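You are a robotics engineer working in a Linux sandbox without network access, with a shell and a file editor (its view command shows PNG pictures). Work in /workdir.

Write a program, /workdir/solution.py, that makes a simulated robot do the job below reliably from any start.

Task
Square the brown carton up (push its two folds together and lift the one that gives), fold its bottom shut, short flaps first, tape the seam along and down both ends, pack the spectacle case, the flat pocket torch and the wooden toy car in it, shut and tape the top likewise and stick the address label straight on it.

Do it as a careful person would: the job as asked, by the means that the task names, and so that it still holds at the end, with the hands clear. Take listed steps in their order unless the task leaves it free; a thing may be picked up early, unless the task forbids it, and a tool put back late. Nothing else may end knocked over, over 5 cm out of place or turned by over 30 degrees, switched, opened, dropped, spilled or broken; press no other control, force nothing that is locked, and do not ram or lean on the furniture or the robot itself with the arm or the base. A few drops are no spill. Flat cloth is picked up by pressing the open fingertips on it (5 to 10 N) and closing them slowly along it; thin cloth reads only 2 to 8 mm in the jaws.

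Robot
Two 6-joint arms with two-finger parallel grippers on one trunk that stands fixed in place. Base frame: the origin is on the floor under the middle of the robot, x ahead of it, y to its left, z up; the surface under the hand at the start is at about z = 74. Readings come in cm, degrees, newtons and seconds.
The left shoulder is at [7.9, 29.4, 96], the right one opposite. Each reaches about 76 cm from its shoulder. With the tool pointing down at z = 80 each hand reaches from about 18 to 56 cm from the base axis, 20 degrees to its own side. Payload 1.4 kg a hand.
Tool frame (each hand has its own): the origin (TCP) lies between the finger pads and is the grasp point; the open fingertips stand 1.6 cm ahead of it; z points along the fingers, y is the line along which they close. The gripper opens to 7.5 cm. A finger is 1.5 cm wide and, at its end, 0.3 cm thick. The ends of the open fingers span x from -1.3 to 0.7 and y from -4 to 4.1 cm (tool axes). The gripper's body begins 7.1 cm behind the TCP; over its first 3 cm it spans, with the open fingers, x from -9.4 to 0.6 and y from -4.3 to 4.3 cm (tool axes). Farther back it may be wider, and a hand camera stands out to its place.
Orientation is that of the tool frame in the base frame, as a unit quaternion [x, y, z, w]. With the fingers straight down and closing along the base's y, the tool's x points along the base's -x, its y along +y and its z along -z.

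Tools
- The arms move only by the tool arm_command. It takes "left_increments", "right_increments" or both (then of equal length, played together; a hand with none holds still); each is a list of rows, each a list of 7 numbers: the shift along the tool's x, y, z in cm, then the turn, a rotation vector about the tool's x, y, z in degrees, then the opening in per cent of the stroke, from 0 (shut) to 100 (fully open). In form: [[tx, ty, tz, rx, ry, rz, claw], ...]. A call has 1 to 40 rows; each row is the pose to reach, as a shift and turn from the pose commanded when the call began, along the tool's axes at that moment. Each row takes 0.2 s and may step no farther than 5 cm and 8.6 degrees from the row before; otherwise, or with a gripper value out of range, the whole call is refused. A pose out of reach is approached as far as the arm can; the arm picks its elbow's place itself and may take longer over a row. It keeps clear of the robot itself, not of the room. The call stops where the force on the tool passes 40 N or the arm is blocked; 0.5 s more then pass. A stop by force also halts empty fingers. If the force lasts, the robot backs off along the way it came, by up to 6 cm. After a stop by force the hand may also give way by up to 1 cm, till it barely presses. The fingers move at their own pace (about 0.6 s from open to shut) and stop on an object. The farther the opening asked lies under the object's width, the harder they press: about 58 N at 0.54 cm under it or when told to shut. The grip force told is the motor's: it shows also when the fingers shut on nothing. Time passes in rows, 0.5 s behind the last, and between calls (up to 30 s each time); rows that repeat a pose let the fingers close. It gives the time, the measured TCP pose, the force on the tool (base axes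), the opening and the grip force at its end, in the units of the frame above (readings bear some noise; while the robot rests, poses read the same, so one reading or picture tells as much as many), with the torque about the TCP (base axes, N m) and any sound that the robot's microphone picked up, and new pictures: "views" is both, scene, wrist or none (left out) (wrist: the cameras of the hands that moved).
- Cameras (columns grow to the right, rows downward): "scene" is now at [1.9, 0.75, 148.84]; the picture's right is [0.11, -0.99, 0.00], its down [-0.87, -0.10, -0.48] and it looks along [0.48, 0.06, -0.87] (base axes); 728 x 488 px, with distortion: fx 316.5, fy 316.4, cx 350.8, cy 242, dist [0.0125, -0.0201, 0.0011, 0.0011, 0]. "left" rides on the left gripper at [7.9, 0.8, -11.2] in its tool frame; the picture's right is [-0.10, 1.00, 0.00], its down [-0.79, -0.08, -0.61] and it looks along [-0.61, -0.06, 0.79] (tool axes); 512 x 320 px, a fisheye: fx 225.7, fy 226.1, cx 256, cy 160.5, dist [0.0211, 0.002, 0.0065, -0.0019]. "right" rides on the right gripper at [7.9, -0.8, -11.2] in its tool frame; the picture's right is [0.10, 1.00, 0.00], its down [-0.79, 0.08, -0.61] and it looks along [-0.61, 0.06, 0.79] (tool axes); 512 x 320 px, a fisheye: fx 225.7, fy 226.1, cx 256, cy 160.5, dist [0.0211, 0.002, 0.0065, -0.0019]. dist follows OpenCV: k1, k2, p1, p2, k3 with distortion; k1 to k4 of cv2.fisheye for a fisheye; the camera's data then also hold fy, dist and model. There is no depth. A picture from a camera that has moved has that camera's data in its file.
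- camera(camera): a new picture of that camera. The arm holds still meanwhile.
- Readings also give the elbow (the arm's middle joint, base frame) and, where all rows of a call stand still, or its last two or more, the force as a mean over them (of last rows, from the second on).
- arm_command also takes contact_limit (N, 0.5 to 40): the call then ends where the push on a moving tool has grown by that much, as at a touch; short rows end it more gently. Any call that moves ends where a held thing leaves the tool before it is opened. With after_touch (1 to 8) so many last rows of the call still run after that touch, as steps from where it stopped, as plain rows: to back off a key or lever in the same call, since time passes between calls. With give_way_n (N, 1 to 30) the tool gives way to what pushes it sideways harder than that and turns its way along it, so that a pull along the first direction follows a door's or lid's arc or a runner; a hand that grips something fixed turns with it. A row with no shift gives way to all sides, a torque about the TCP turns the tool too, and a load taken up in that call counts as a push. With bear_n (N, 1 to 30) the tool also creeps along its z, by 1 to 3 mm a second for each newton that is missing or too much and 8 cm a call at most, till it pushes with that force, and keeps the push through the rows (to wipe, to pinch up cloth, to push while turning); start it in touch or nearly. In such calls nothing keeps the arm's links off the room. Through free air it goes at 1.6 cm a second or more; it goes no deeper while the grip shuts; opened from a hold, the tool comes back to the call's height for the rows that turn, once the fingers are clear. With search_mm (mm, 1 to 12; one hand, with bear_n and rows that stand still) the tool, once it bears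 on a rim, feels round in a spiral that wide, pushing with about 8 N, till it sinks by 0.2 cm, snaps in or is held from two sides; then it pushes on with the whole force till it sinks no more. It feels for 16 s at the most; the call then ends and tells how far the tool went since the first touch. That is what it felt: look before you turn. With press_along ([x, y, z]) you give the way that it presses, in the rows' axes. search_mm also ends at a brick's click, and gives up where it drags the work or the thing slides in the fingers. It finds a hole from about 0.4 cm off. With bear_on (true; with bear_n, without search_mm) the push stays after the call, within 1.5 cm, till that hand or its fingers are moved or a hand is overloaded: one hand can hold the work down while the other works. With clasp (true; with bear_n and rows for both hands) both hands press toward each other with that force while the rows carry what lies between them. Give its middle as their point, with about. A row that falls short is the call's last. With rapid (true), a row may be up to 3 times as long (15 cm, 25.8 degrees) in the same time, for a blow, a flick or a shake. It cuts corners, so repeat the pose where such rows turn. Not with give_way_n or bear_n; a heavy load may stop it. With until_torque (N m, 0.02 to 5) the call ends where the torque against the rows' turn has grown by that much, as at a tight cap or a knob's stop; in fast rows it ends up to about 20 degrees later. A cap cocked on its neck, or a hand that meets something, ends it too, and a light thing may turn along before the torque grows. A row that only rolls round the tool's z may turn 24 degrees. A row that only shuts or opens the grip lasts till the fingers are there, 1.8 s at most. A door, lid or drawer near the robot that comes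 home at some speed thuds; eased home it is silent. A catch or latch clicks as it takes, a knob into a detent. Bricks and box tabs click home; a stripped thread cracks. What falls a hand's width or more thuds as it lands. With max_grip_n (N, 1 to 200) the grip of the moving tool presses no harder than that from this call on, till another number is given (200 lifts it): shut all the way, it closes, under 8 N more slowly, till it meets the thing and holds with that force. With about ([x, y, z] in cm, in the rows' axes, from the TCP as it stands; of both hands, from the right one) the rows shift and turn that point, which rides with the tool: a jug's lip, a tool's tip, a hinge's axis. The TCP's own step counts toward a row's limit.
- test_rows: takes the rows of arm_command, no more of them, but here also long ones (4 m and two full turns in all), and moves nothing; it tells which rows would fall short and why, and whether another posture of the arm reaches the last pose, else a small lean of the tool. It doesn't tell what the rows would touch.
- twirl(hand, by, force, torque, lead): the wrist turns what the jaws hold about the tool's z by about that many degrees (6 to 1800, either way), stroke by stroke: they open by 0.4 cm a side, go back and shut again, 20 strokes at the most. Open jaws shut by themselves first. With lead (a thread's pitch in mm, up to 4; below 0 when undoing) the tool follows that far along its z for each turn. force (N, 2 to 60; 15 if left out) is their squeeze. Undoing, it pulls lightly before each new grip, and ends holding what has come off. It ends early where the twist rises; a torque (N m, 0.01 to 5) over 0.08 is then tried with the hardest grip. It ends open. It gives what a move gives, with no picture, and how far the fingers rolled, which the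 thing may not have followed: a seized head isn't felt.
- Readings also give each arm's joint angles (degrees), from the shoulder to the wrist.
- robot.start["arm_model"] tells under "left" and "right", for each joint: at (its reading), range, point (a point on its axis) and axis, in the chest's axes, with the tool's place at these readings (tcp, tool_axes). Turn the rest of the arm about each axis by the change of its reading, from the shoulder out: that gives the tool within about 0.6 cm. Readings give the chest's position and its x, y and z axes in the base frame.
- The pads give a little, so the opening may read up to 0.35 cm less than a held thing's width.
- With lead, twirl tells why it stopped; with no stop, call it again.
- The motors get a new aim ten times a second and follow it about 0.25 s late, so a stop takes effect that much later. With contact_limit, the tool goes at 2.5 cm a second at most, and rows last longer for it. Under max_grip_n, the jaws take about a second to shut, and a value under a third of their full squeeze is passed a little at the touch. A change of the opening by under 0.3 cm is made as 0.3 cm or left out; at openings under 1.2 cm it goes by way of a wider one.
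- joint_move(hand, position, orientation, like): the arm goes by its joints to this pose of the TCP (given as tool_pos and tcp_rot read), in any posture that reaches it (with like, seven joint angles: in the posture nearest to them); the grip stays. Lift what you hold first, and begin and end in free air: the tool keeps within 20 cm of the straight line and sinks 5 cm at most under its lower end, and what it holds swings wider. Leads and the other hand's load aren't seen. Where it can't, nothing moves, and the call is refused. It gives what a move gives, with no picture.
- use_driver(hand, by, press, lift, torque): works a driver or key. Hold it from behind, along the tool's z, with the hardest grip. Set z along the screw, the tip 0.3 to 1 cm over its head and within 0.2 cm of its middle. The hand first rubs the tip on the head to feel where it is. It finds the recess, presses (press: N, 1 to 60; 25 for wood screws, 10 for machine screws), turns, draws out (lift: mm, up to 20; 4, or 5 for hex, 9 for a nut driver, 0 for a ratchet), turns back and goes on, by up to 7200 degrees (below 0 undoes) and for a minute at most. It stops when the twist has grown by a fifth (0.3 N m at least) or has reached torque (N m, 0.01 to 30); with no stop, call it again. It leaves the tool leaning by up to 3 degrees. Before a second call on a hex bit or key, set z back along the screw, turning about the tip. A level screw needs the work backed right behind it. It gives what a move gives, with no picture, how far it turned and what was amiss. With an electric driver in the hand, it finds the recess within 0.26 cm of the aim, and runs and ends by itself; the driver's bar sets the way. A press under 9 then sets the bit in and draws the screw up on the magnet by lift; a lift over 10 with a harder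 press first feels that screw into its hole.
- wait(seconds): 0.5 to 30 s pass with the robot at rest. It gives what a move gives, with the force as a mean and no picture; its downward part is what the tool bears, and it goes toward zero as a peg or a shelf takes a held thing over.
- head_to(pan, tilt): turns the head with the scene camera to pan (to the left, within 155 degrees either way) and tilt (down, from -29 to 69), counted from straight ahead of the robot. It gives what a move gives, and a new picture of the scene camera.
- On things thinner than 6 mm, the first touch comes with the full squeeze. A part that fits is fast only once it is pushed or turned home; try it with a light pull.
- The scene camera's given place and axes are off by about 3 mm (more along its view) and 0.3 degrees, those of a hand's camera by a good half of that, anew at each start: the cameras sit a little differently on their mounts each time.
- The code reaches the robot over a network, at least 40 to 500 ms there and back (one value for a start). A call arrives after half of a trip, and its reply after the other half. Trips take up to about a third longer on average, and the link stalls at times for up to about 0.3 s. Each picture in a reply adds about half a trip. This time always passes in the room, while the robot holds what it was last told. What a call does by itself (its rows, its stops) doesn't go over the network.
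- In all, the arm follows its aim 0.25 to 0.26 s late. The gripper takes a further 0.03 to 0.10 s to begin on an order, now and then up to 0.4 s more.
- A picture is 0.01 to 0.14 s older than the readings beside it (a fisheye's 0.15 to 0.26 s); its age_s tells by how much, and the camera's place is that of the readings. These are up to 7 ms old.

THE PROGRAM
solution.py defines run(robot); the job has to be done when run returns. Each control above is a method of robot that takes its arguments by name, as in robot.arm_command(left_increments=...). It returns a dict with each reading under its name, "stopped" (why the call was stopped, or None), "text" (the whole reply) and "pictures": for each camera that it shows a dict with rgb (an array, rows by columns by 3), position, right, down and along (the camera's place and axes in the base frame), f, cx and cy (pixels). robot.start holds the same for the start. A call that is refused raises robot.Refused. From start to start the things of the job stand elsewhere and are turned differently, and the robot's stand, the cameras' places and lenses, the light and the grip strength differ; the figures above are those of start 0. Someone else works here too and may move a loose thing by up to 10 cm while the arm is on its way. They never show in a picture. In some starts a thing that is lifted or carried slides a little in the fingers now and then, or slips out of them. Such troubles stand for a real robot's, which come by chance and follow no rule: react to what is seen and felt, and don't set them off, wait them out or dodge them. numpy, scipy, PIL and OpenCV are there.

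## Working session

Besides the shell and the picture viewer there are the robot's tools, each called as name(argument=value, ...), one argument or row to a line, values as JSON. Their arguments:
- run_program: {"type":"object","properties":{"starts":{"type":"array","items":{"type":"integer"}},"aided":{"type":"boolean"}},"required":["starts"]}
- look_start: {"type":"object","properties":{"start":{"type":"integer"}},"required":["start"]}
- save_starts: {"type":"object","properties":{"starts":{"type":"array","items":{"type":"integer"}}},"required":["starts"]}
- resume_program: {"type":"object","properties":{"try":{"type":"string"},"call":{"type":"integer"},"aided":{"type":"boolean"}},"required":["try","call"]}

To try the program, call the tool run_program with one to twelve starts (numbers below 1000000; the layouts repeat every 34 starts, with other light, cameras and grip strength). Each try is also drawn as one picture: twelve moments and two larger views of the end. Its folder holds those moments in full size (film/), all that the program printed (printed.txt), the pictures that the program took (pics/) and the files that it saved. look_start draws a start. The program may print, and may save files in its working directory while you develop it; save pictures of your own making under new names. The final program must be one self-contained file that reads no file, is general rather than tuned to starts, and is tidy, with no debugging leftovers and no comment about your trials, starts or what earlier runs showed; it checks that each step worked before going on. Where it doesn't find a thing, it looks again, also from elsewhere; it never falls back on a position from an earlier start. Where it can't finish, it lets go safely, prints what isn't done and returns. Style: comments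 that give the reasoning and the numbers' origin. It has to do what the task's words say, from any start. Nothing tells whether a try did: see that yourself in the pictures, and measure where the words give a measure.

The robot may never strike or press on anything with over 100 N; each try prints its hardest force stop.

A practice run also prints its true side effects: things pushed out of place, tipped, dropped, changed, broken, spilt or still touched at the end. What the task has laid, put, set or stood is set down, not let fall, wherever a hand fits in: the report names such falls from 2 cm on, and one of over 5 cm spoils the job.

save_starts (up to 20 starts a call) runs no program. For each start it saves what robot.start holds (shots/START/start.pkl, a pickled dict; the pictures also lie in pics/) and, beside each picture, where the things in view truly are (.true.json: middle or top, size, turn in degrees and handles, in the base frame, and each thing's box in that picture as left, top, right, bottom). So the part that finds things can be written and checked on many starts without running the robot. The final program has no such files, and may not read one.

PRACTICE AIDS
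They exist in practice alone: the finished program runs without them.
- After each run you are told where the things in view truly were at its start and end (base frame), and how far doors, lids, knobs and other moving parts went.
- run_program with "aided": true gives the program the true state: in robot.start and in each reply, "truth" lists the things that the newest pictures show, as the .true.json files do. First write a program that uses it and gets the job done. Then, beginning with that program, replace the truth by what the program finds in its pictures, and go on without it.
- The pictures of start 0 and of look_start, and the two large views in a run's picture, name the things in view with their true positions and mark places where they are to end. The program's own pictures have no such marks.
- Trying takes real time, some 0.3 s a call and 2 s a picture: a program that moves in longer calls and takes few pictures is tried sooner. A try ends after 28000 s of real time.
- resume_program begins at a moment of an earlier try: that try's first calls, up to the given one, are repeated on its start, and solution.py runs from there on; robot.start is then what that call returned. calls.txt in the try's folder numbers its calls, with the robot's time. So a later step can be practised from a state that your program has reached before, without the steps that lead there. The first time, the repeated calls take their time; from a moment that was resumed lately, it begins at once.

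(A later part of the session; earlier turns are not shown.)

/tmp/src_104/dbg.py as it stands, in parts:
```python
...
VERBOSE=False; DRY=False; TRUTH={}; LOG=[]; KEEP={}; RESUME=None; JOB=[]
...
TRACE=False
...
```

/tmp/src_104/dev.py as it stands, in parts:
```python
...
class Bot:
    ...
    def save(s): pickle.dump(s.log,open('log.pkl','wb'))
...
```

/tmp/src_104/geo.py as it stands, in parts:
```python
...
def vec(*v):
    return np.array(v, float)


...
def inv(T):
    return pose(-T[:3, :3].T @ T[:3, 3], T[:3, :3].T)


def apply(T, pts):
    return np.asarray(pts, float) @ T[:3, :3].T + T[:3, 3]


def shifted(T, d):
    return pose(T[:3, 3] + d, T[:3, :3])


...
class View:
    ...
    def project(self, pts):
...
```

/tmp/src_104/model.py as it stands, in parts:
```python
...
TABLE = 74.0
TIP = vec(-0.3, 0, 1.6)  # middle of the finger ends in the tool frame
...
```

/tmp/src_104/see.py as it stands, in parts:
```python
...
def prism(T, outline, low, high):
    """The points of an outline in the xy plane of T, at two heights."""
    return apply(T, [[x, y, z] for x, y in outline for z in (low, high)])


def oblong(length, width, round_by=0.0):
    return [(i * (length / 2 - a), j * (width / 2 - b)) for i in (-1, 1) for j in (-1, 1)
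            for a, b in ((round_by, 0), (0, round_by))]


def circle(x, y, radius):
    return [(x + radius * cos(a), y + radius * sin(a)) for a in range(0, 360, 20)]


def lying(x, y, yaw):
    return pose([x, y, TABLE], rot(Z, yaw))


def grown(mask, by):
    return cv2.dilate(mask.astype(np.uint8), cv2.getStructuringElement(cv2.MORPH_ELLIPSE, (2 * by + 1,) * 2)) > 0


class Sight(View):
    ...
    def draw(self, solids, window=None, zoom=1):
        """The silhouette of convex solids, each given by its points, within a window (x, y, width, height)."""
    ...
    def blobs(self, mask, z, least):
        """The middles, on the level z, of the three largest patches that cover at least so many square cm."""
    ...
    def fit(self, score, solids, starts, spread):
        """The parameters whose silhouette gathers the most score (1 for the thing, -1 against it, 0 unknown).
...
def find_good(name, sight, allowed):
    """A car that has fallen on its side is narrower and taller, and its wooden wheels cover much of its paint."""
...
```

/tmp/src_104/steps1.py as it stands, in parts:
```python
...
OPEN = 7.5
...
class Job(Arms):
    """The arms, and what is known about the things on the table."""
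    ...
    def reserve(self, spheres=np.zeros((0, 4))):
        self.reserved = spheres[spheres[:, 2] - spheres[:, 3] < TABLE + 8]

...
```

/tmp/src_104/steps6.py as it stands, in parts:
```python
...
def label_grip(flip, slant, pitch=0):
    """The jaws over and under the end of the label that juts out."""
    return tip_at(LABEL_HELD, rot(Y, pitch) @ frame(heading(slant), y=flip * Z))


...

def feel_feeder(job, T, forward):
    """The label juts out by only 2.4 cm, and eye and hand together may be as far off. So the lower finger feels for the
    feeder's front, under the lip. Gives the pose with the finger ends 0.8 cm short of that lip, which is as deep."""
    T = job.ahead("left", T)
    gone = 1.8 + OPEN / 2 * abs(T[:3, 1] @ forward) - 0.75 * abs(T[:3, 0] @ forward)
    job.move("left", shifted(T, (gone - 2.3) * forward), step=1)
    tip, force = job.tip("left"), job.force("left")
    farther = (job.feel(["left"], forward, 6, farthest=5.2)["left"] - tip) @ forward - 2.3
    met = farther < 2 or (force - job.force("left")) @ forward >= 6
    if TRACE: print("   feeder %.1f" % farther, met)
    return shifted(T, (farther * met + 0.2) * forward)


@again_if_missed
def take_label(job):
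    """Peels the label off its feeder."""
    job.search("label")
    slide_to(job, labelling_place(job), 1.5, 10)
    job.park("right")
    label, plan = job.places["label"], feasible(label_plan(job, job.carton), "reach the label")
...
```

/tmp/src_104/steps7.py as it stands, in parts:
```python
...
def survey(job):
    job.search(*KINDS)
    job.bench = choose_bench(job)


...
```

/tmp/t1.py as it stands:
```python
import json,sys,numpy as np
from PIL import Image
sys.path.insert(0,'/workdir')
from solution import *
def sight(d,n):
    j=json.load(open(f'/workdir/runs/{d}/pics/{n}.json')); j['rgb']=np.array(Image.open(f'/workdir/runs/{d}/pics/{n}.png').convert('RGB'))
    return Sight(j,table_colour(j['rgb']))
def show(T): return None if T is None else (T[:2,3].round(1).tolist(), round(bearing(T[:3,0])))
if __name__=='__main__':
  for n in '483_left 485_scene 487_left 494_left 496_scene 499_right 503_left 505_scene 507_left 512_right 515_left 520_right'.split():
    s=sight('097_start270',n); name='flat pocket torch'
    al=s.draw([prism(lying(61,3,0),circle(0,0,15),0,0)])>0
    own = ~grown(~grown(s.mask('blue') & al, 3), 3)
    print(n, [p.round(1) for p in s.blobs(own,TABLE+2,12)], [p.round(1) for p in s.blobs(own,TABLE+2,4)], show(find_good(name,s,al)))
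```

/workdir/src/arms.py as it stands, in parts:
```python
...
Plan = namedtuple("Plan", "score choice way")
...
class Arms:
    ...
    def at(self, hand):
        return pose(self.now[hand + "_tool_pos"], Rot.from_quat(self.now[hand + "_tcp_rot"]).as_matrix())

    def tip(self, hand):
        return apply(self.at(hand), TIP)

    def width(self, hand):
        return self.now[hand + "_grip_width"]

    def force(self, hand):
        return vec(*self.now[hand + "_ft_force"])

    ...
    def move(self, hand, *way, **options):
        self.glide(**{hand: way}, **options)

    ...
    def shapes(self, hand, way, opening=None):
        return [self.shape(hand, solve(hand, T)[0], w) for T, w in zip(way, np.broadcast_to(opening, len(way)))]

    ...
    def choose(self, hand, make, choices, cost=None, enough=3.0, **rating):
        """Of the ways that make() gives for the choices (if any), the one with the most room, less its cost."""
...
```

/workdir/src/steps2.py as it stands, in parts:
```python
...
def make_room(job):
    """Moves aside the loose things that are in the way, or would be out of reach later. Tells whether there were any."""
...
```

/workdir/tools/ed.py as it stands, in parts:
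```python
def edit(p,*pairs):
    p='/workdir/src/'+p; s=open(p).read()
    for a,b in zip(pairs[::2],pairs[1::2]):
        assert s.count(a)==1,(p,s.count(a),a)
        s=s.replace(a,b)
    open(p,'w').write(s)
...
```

View /tmp/m.png

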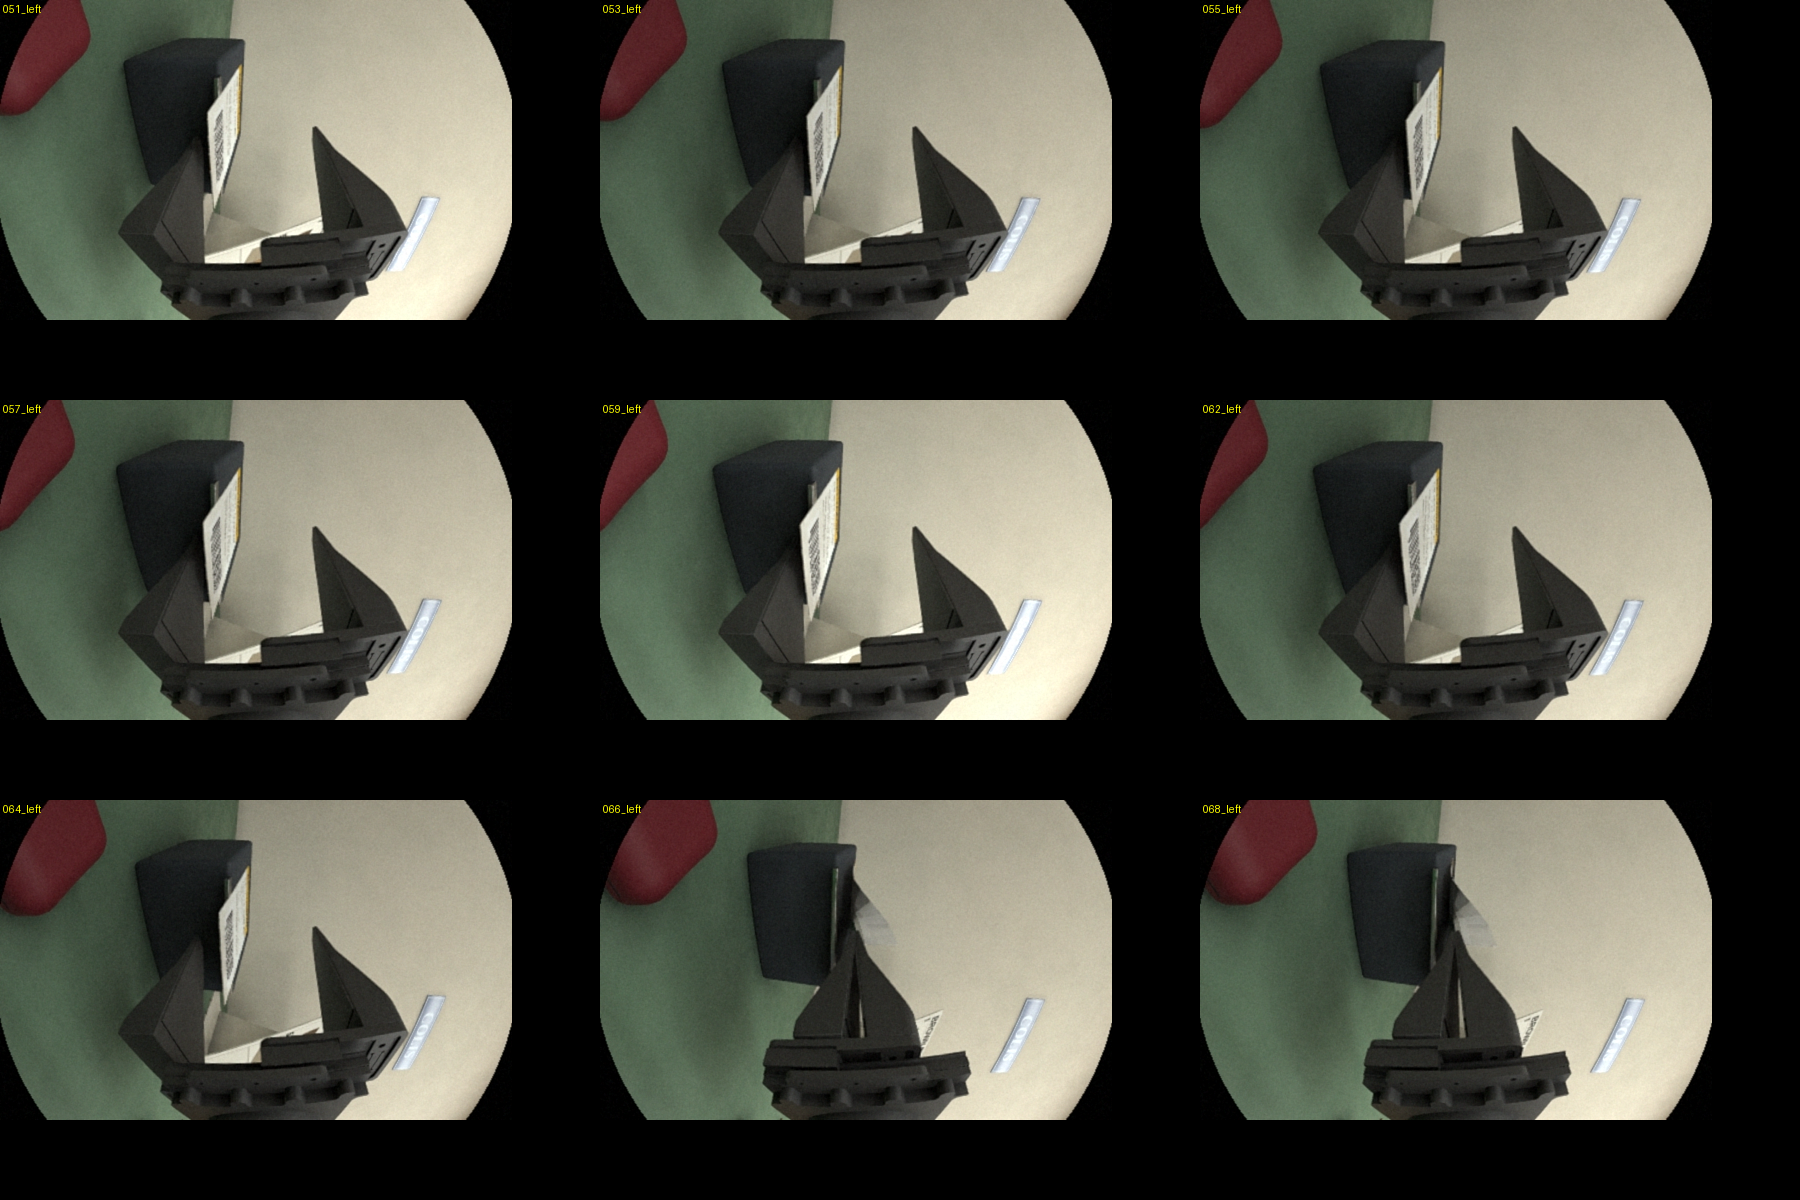

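```bash
cd /workdir && python3 - <<'E'
exec(open('/workdir/tools/ed.py').read())
edit('steps6.py','''def feel_feeder(job, T, forward):
    """The label juts out by only 2.4 cm, and eye and hand together may be as far off. So the lower finger feels for the
    feeder's front, under the lip. Gives the pose with the finger ends 0.8 cm short of that lip, which is as deep."""
''','''def feel_top(job):
    """The jaws close while the hand sinks by half as much, so that only the upper finger moves, till it rests on the feeder.
    Gives the height that it reads there, or None."""
    down = -job.aim["left"][:3, 1] * np.sign(job.aim["left"][2, 1])

    def lag():
        return (job.at("left") - job.aim["left"])[2, 3]

    free = None
    for opening in np.arange(OPEN - 1, 1.2, -0.5):
        step, job.opening["left"] = (job.opening["left"] - opening) / 2, opening
        job.move("left", shifted(job.aim["left"], step * down), hold=1)
        # The first step takes up the joints' friction.
        free = free or (lag(), job.force("left")[2])
        if lag() > free[0] + 0.7 or job.force("left")[2] > free[1] + 5 or job.width("left") > opening + 0.3:
            break
    else:
        if lag() < free[0] + 0.35:
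            return None
    return job.tip("left")[2] - job.width("left") / 2 * down[2]


def feel_feeder(job, T, forward):
    """The label juts out by only 2.4 cm, and eye and hand together may be as far off. So the lower finger feels for the
    feeder's front, under the lip, and the upper one for its top. Gives the pose with the finger ends level with the label
    and 0.8 cm short of that lip, which is as deep."""
    height = apply(T, TIP)[2]
''','''    if TRACE: print("   feeder %.1f" % farther, met)
    return shifted(T, (farther * met + 0.2) * forward)
''','''    if TRACE: print("   feeder %.1f" % farther, met)
    if met:
        job.move("left", shifted(job.aim["left"], -0.6 * forward))
        top = feel_top(job)
        if TRACE: print("   top", top and top - height, job.width("left"))
        T = shifted(T, (0 if top is None else top - height) * Z)
        # Straight up first, or the upper finger would drag the label along.
        job.move("left", shifted(job.aim["left"], (T - job.aim["left"])[2, 3] * Z), step=0.7)
    return shifted(T, (farther * met + 0.2) * forward)
''')
E
cat > src/e59.py <<'E'
def main(job):
    global TRACE, VERBOSE; TRACE=1; KEEP['plans']=1
    survey(job)
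    L=job.places['label']
    ch=[(1,0,10),(1,0,0),(1,-15,20),(1,0,30)]
    k=int(abs(LOG[0]['head pan, tilt'][0])*10)%4
    if abs(L[1,3]-25.7)<1 and abs(L[0,3]-67.5)<1: k=0
    def lp(job,carton):
        label=job.places['label']
        def way(f,s,p):
            T=label@label_grip(f,s,p); return [shifted(T, -4 * label[:3, 0]), shifted(T, 0.6 * Z), shifted(T, 7 * Z + label[:3, 0])]
        p=job.choose('left',way,[(1,-1),(0,-15,15),(0,10,20,30)],opening=OPEN,skip=['label','carton'],enough=1.5,cost=lambda f,s,p:0.02*abs(s)+0.03*abs(p-ch[k][2])+0.1*(f<0))
        if k==0 and abs(L[1,3]-25.7)<1: return Plan(1.0,way(1,0,10),(1,0,10,20))
        return Plan(p.score,p.way,(*p.choice,20))
    if k==0 and abs(L[1,3]-25.7)<1:
        job.reserve(np.vstack(job.shapes('left',lp(job,None).way[:2],OPEN))); make_room(job); job.reserve()
    globals()['slide_to']=lambda *a:None; globals()['labelling_place']=lambda j:None
    globals()['label_plan']=lp
    _c=Job.call
    def call(job,name,**k):
        r=_c(job,name,**k)
        if name=='arm_command':
            L=job.places['label']; print('  ',len(LOG)-1,'tip',(inv(L)@np.append(job.tip('left'),1))[:3].round(2),'lag %.2f'%(job.at('left')-job.aim['left'])[2,3],'F',(L[:3,:3].T@job.force('left')).round(1),'w %.2f'%job.width('left'),r['stopped'])
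        return r
    Job.call=call
    _j=Job.jaws
    def jaws(job,h,o,**k):
        if o==0: _c(job,'camera',camera='left')
        _j(job,h,o,**k)
        if o==0: _c(job,'camera',camera='left')
    Job.jaws=jaws
    try: take_label(job)
    except Failed as e: print('FAILED',e)
    _c(job,'camera',camera='left')
E
grep -n "^Plan" src/*.py; ./build e59
```

```text
src/arms.py:58:Plan = namedtuple("Plan", "score choice way")
```

run_program(
  starts=[286,150,287,288,289,290],
)

```text
start 286: the program ran to its end; ended at 14 s after 5 calls; force stops 0; side effects: none; picture: runs/107_start286/film.png
truly, at the start (base frame, cm): brown carton middle [50.5, -13.2, 74.2], turned -97.0 degrees; spectacle case middle [51.3, 35.7, 75.7], turned 123.0 degrees; brown carton inside top [46.1, -12.7, 82.3], turned -97.0 degrees; flat pocket torch middle [54.3, 10.9, 75.5], turned 149.0 degrees; wooden toy car middle [41.7, 20.2, 75.9], turned -150.0 degrees; address label middle [67.0, 25.5, 81.5], turned -74.0 degrees; brown carton left bottom flap middle [42.2, -9.2, 74.8], turned to 0.0 degrees (shut 90.0, open 0.0); brown carton front bottom flap middle [41.5, -12.1, 74.2], turned to 0.0 degrees (shut 90.0, open 0.0); brown carton back bottom flap middle [39.6, -28.0, 75.1], turned to 0.0 degrees (shut 90.0, open 0.0); brown carton left wall middle [50.9, -10.2, 74.8], turned to 2.0 degrees (shut 90.0, open 0.0); brown carton right bottom flap middle [39.6, -31.0, 74.5], turned to -0.0 degrees (shut 90.0, open 0.0); brown carton back wall middle [48.6, -29.1, 75.1], turned to 178.0 degrees (shut 90.0, open 0.0); brown carton left top flap middle [59.6, -11.3, 74.8], turned to 0.0 degrees (shut 90.0, open 0.0); brown carton front top flap middle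 [59.6, -14.3, 74.2], turned to 0.0 degrees (shut 90.0, open 0.0)
truly, at the end (base frame, cm): brown carton middle [50.5, -13.2, 74.2], turned -97.0 degrees; spectacle case middle [51.3, 35.7, 75.7], turned 123.0 degrees; brown carton inside top [46.1, -12.7, 82.3], turned -97.0 degrees; address label middle [67.0, 25.5, 81.5], turned -74.0 degrees
truly, parts that move: brown carton left bottom flap turns from 90 (shut) to 0 (open) degrees: 0 at the start, 0 to 0 on the way, 0 at the end; brown carton front bottom flap turns from 90 (shut) to 0 (open) degrees: 0 at the start, 0 to 0 on the way, 0 at the end; brown carton back bottom flap turns from 90 (shut) to 0 (open) degrees: 0 at the start, 0 to 0 on the way, 0 at the end; brown carton left wall turns from 90 (shut) to 0 (open) degrees: 2 at the start, 2 to 2 on the way, 2 at the end; brown carton right bottom flap turns from 90 (shut) to 0 (open) degrees: -0 at the start, -0 to -0 on the way, -0 at the end; brown carton back wall turns from 90 (shut) to 0 (open) degrees: 178 at the start, 178 to 178 on the way, 178 at the end; brown carton left top flap turns from 90 (shut) to 0 (open) degrees: 0 at the start, 0 to 0 on the way, 0 at the end; brown carton front top flap turns from 90 (shut) to 0 (open) degrees: 0 at the start, 0 to 0 on the way, 0 at the end

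start 150: the program ran to its end; ended at 12 s after 6 calls; force stops 0; side effects: none; picture: runs/107_start150/film.png
truly, at the start (base frame, cm): brown carton middle [50.5, -13.2, 74.2], turned -97.0 degrees; spectacle case middle [51.3, 35.7, 75.7], turned 123.0 degrees; brown carton inside top [46.1, -12.7, 82.3], turned -97.0 degrees; flat pocket torch middle [54.3, 10.9, 75.5], turned 149.0 degrees; wooden toy car middle [41.7, 20.2, 75.9], turned -150.0 degrees; address label middle [67.1, 25.5, 81.5], turned -74.0 degrees; brown carton left bottom flap middle [42.2, -9.2, 74.8], turned to 0.0 degrees (shut 90.0, open 0.0); brown carton front bottom flap middle [41.5, -12.1, 74.2], turned to 0.0 degrees (shut 90.0, open 0.0); brown carton back bottom flap middle [39.6, -28.0, 75.1], turned to 0.0 degrees (shut 90.0, open 0.0); brown carton left wall middle [50.9, -10.2, 74.8], turned to 2.0 degrees (shut 90.0, open 0.0); brown carton back wall middle [48.6, -29.1, 75.1], turned to 178.0 degrees (shut 90.0, open 0.0); brown carton left top flap middle [59.6, -11.3, 74.8], turned to 0.0 degrees (shut 90.0, open 0.0); brown carton front top flap middle [59.6, -14.3, 74.2], turned to 0.0 degrees (shut 90.0, open 0.0)
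truly, at the end (base frame, cm): brown carton middle [50.5, -13.2, 74.2], turned -97.0 degrees; spectacle case middle [51.3, 35.7, 75.7], turned 123.0 degrees; brown carton inside top [46.1, -12.7, 82.3], turned -97.0 degrees; flat pocket torch middle [54.3, 10.9, 75.5], turned 149.0 degrees; wooden toy car middle [41.7, 20.2, 75.9], turned -150.0 degrees
truly, parts that move: brown carton left bottom flap turns from 90 (shut) to 0 (open) degrees: 0 at the start, 0 to 0 on the way, 0 at the end; brown carton front bottom flap turns from 90 (shut) to 0 (open) degrees: 0 at the start, 0 to 0 on the way, 0 at the end; brown carton back bottom flap turns from 90 (shut) to 0 (open) degrees: 0 at the start, 0 to 0 on the way, 0 at the end; brown carton left wall turns from 90 (shut) to 0 (open) degrees: 2 at the start, 2 to 2 on the way, 2 at the end; brown carton back wall turns from 90 (shut) to 0 (open) degrees: 178 at the start, 178 to 178 on the way, 178 at the end; brown carton left top flap turns from 90 (shut) to 0 (open) degrees: 0 at the start, 0 to 0 on the way, 0 at the end; brown carton front top flap turns from 90 (shut) to 0 (open) degrees: 0 at the start, 0 to 0 on the way, 0 at the end

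start 287: the program ran to its end; ended at 13 s after 6 calls; force stops 0; side effects: none; picture: runs/107_start287/film.png
truly, at the start (base frame, cm): brown carton middle [40.9, -22.9, 74.2], turned -110.0 degrees; spectacle case middle [40.4, 19.1, 75.7], turned -177.0 degrees; brown carton inside top [36.7, -21.4, 82.3], turned -110.0 degrees; flat pocket torch middle [43.7, 1.4, 75.5], turned -75.0 degrees; wooden toy car middle [32.6, 1.7, 75.9], turned -12.0 degrees; address label middle [65.7, -5.1, 81.5], turned -72.0 degrees; brown carton front bottom flap middle [32.3, -19.8, 74.2], turned to 0.0 degrees (shut 90.0, open 0.0); brown carton left bottom flap middle [33.7, -17.1, 74.8], turned to 0.0 degrees (shut 90.0, open 0.0); brown carton left wall middle [41.9, -20.0, 74.8], turned to 2.0 degrees (shut 90.0, open 0.0); brown carton back bottom flap middle [26.9, -34.9, 75.1], turned to 0.0 degrees (shut 90.0, open 0.0); brown carton back wall middle [35.5, -37.9, 75.1], turned to 178.0 degrees (shut 90.0, open 0.0); brown carton left top flap middle [50.1, -23.0, 74.8], turned to 0.0 degrees (shut 90.0, open 0.0); brown carton front top flap middle [49.5, -25.9, 74.2], turned to 0.0 degrees (shut 90.0, open 0.0); brown carton back top flap middle [44.1, -41.0, 75.1], turned to 0.0 degrees (shut 90.0, open 0.0); label feeder middle [68.2, -4.3, 77.7], turned -72.0 degrees
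truly, at the end (base frame, cm): brown carton middle [40.9, -22.9, 74.2], turned -110.0 degrees; spectacle case middle [40.4, 19.1, 75.7], turned -177.0 degrees; brown carton inside top [36.7, -21.4, 82.3], turned -110.0 degrees; flat pocket torch middle [43.7, 1.4, 75.5], turned -75.0 degrees; wooden toy car middle [32.6, 1.7, 75.9], turned -12.0 degrees; address label middle [65.7, -5.1, 81.5], turned -72.0 degrees; brown carton right bottom flap middle [26.3, -37.8, 74.5], turned to -0.0 degrees (shut 90.0, open 0.0); brown carton back bottom flap middle [26.9, -34.9, 75.1], turned to 0.0 degrees (shut 90.0, open 0.0); brown carton back wall middle [35.5, -37.9, 75.1], turned to 178.0 degrees (shut 90.0, open 0.0)
truly, parts that move: brown carton front bottom flap turns from 90 (shut) to 0 (open) degrees: 0 at the start, 0 to 0 on the way, 0 at the end; brown carton left bottom flap turns from 90 (shut) to 0 (open) degrees: 0 at the start, 0 to 0 on the way, 0 at the end; brown carton left wall turns from 90 (shut) to 0 (open) degrees: 2 at the start, 2 to 2 on the way, 2 at the end; brown carton back bottom flap turns from 90 (shut) to 0 (open) degrees: 0 at the start, 0 to 0 on the way, 0 at the end; brown carton back wall turns from 90 (shut) to 0 (open) degrees: 178 at the start, 178 to 178 on the way, 178 at the end; brown carton left top flap turns from 90 (shut) to 0 (open) degrees: 0 at the start, 0 to 0 on the way, 0 at the end; brown carton front top flap turns from 90 (shut) to 0 (open) degrees: 0 at the start, 0 to 0 on the way, 0 at the end; brown carton back top flap turns from 90 (shut) to 0 (open) degrees: 0 at the start, 0 to 0 on the way, 0 at the end

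start 288: the program ran to its end; ended at 14 s after 6 calls; force stops 0; side effects: none; picture: runs/107_start288/film.png
truly, at the start (base frame, cm): spectacle case middle [53.8, 17.9, 75.7], turned -160.0 degrees; brown carton inside top [50.8, -22.1, 82.3], turned -103.0 degrees; flat pocket torch middle [59.7, 0.1, 75.5], turned -79.0 degrees; wooden toy car middle [46.6, -2.5, 75.9], turned -172.0 degrees; address label middle [75.8, -6.2, 81.5], turned -89.0 degrees; brown carton front bottom flap middle [46.2, -21.1, 74.2], turned to 0.0 degrees (shut 90.0, open 0.0); brown carton left bottom flap middle [47.2, -18.2, 74.8], turned to 0.0 degrees (shut 90.0, open 0.0); brown carton back bottom flap middle [42.7, -36.7, 75.1], turned to 0.0 degrees (shut 90.0, open 0.0); brown carton right bottom flap middle [42.5, -39.7, 74.5], turned to -0.0 degrees (shut 90.0, open 0.0); brown carton left wall middle [55.8, -20.1, 74.8], turned to 2.0 degrees (shut 90.0, open 0.0); brown carton back wall middle [51.6, -38.7, 75.1], turned to 178.0 degrees (shut 90.0, open 0.0); brown carton left top flap middle [64.3, -22.0, 74.8], turned to 0.0 degrees (shut 90.0, open 0.0); brown carton front top flap middle [64.0, -25.1, 74.2], turned to 0.0 degrees (shut 90.0, open 0.0); brown carton back top flap middle [60.6, -40.7, 75.1], turned to 0.0 degrees (shut 90.0, open 0.0)
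truly, at the end (base frame, cm): spectacle case middle [53.8, 17.9, 75.7], turned -160.0 degrees; brown carton inside top [50.8, -22.1, 82.3], turned -103.0 degrees; flat pocket torch middle [59.7, 0.1, 75.5], turned -79.0 degrees; wooden toy car middle [46.6, -2.5, 75.9], turned -172.0 degrees
truly, parts that move: brown carton front bottom flap turns from 90 (shut) to 0 (open) degrees: 0 at the start, 0 to 0 on the way, 0 at the end; brown carton left bottom flap turns from 90 (shut) to 0 (open) degrees: 0 at the start, 0 to 0 on the way, 0 at the end; brown carton back bottom flap turns from 90 (shut) to 0 (open) degrees: 0 at the start, 0 to 0 on the way, 0 at the end; brown carton right bottom flap turns from 90 (shut) to 0 (open) degrees: -0 at the start, -0 to -0 on the way, -0 at the end; brown carton left wall turns from 90 (shut) to 0 (open) degrees: 2 at the start, 2 to 2 on the way, 2 at the end; brown carton back wall turns from 90 (shut) to 0 (open) degrees: 178 at the start, 178 to 178 on the way, 178 at the end; brown carton left top flap turns from 90 (shut) to 0 (open) degrees: 0 at the start, 0 to 0 on the way, 0 at the end; brown carton front top flap turns from 90 (shut) to 0 (open) degrees: 0 at the start, 0 to 0 on the way, 0 at the end

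start 289: the program ran to its end; ended at 12 s after 6 calls; force stops 0; side effects: none; picture: runs/107_start289/film.png
truly, at the start (base frame, cm): brown carton middle [38.9, -14.5, 74.2], turned -73.0 degrees; spectacle case middle [38.2, 25.8, 75.7], turned -132.0 degrees; brown carton inside top [34.6, -15.8, 82.3], turned -73.0 degrees; flat pocket torch middle [45.1, 8.0, 75.5], turned 57.0 degrees; wooden toy car middle [31.4, 5.1, 75.9], turned -76.0 degrees; address label middle [54.1, 25.2, 81.5], turned -127.0 degrees; brown carton left bottom flap middle [29.6, -14.2, 74.8], turned to 0.0 degrees (shut 90.0, open 0.0); brown carton front bottom flap middle [30.1, -17.2, 74.2], turned to 0.0 degrees (shut 90.0, open 0.0); brown carton left wall middle [38.0, -11.6, 74.8], turned to 2.0 degrees (shut 90.0, open 0.0); brown carton left top flap middle [46.4, -9.1, 74.8], turned to 0.0 degrees (shut 90.0, open 0.0); brown carton back bottom flap middle [34.7, -32.5, 75.1], turned to 0.0 degrees (shut 90.0, open 0.0); brown carton front top flap middle [47.6, -11.9, 74.2], turned to 0.0 degrees (shut 90.0, open 0.0); brown carton back wall middle [43.5, -29.8, 75.1], turned to 178.0 degrees (shut 90.0, open 0.0); brown carton back top flap middle [52.2, -27.2, 75.1], turned to 0.0 degrees (shut 90.0, open 0.0); label feeder middle [56.1, 23.6, 77.7], turned -127.0 degrees
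truly, at the end (base frame, cm): brown carton middle [38.9, -14.5, 74.2], turned -73.0 degrees; spectacle case middle [38.2, 25.8, 75.7], turned -132.0 degrees; flat pocket torch middle [45.1, 8.0, 75.5], turned 57.0 degrees; wooden toy car middle [31.4, 5.1, 75.9], turned -76.0 degrees; address label middle [54.1, 25.2, 81.5], turned -127.0 degrees; brown carton right bottom flap middle [36.0, -35.2, 74.5], turned to -0.0 degrees (shut 90.0, open 0.0); brown carton back bottom flap middle [34.7, -32.5, 75.1], turned to 0.0 degrees (shut 90.0, open 0.0); blue tape gun middle [42.6, -52.7, 76.9], turned 10.0 degrees
truly, parts that move: brown carton left bottom flap turns from 90 (shut) to 0 (open) degrees: 0 at the start, 0 to 0 on the way, 0 at the end; brown carton front bottom flap turns from 90 (shut) to 0 (open) degrees: 0 at the start, 0 to 0 on the way, 0 at the end; brown carton left wall turns from 90 (shut) to 0 (open) degrees: 2 at the start, 2 to 2 on the way, 2 at the end; brown carton left top flap turns from 90 (shut) to 0 (open) degrees: 0 at the start, 0 to 0 on the way, 0 at the end; brown carton back bottom flap turns from 90 (shut) to 0 (open) degrees: 0 at the start, 0 to 0 on the way, 0 at the end; brown carton front top flap turns from 90 (shut) to 0 (open) degrees: 0 at the start, 0 to 0 on the way, 0 at the end; brown carton back wall turns from 90 (shut) to 0 (open) degrees: 178 at the start, 178 to 178 on the way, 178 at the end; brown carton back top flap turns from 90 (shut) to 0 (open) degrees: 0 at the start, 0 to 0 on the way, 0 at the end

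start 290: the program ran to its end; ended at 13 s after 6 calls; force stops 0; side effects: none; picture: runs/107_start290/film.png
truly, at the start (base frame, cm): spectacle case middle [55.4, 18.2, 75.7], turned 170.0 degrees; brown carton inside top [47.5, -17.6, 82.3], turned -79.0 degrees; flat pocket torch middle [50.6, 5.7, 75.5], turned 97.0 degrees; wooden toy car middle [38.0, 15.9, 75.9], turned 63.0 degrees; address label middle [73.9, 8.9, 81.5], turned -121.0 degrees; brown carton left bottom flap middle [42.7, -15.5, 74.8], turned to 0.0 degrees (shut 90.0, open 0.0); brown carton front bottom flap middle [42.9, -18.5, 74.2], turned to 0.0 degrees (shut 90.0, open 0.0); brown carton back bottom flap middle [45.8, -34.2, 75.1], turned to 0.0 degrees (shut 90.0, open 0.0); brown carton left wall middle [51.3, -13.8, 74.8], turned to 2.0 degrees (shut 90.0, open 0.0); brown carton back wall middle [54.8, -32.5, 75.1], turned to 178.0 degrees (shut 90.0, open 0.0); brown carton left top flap middle [59.9, -12.2, 74.8], turned to 0.0 degrees (shut 90.0, open 0.0); brown carton front top flap middle [60.8, -15.1, 74.2], turned to 0.0 degrees (shut 90.0, open 0.0); brown carton back top flap middle [63.8, -30.8, 75.1], turned to 0.0 degrees (shut 90.0, open 0.0)
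truly, at the end (base frame, cm): spectacle case middle [55.4, 18.2, 75.7], turned 170.0 degrees; brown carton inside top [47.5, -17.6, 82.3], turned -79.0 degrees; flat pocket torch middle [50.6, 5.7, 75.5], turned 97.0 degrees; wooden toy car middle [38.0, 15.9, 75.9], turned 63.0 degrees; address label middle [73.9, 8.9, 81.5], turned -121.0 degrees
truly, parts that move: brown carton left bottom flap turns from 90 (shut) to 0 (open) degrees: 0 at the start, 0 to 0 on the way, 0 at the end; brown carton front bottom flap turns from 90 (shut) to 0 (open) degrees: 0 at the start, 0 to 0 on the way, 0 at the end; brown carton back bottom flap turns from 90 (shut) to 0 (open) degrees: 0 at the start, 0 to 0 on the way, 0 at the end; brown carton left wall turns from 90 (shut) to 0 (open) degrees: 2 at the start, 2 to 2 on the way, 2 at the end; brown carton back wall turns from 90 (shut) to 0 (open) degrees: 178 at the start, 178 to 178 on the way, 178 at the end; brown carton left top flap turns from 90 (shut) to 0 (open) degrees: 0 at the start, 0 to 0 on the way, 0 at the end; brown carton front top flap turns from 90 (shut) to 0 (open) degrees: 0 at the start, 0 to 0 on the way, 0 at the end; brown carton back top flap turns from 90 (shut) to 0 (open) degrees: 0 at the start, 0 to 0 on the way, 0 at the end
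```

```bash
cd /workdir && sed -i 's/Plan(1.0,way(1,0,10),(1,0,10,20))/Plan(1.0,(1,0,10,20),way(1,0,10))/; s/Plan(p.score,p.way,(\*p.choice,20))/Plan(p.score,(*p.choice,20),p.way)/' src/e59.py && ./build e59 && cat > /tmp/t283.py <<'E'
exec(open('/tmp/t1.py').read().split("if __name__")[0])
import glob,os
names=[os.path.basename(f)[:-4] for f in sorted(glob.glob('/workdir/runs/104_start283/pics/5[1-4]*_scene.png'))][:5]
ims=[]
for n in names:
    s=sight('104_start283',n); al=s.draw([prism(lying(40,4,0),circle(0,0,15),0,0)])>0
    paint=s.mask('lime')&al; wheels=s.mask('card','tape')&al&grown(paint,9)
    for mask,solids in ((paint,partial(good_solids,'wooden toy car')),(paint|wheels,lambda T:[prism(T,oblong(8.4,2.2),0.8,4.2)])):
        own=binary_fill_holes(~grown(~grown(mask,3),3)); seeds=s.blobs(own,TABLE+2,12)
        print(n,paint.sum(),wheels.sum(),[p.round(1) for p in seeds],end=' ')
        for p in seeds:
            f,sh,ag=s.fit(own*1.0-(s.mask('table')&~own),lambda x,y,w:solids(lying(x,y,w)),[(p[0],p[1],w) for w in range(0,180,15)],(2,2,12))
            print(f.round(1),round(sh,2),round(ag,2),round(paint[s.draw(solids(lying(*f)))>0].mean(),2),end='')
        print()
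    print(show(find_good('wooden toy car',s,al)))
    x,y=s.project(vec(40,4,76)[None])[0].astype(int); im=np.array(Image.open(f'/workdir/runs/104_start283/pics/{n}.png').convert('RGB')); ims.append(cv2.resize(im[max(0,y-60):y+60,max(0,x-60):x+60],(360,360)))
Image.fromarray(np.hstack(ims)).save('/tmp/m.png')
E
./py /tmp/t283.py
```

```text
515_scene 111 157 [] 
515_scene 111 157 [array([41. ,  3.1, 76. ])] [40.8  3.3 68.6] 0.52 0.37 0.17
None
516_scene 97 153 [] 
516_scene 97 153 [array([41.,  3., 76.])] [40.7  3.5 73.6] 0.47 0.4 0.15
None
517_scene 150 191 [] 
517_scene 150 191 [array([40.8,  3. , 76. ])] [40.5  3.  72.9] 0.51 0.35 0.18
None
518_scene 185 210 [] 
518_scene 185 210 [array([40.9,  3.5, 76. ])] [40.6  3.5 74.3] 0.57 0.31 0.22
None
519_scene 110 153 [] 
519_scene 110 153 [array([40.9,  3. , 76. ])] [40.7  3.2 70.9] 0.51 0.38 0.17
None
```

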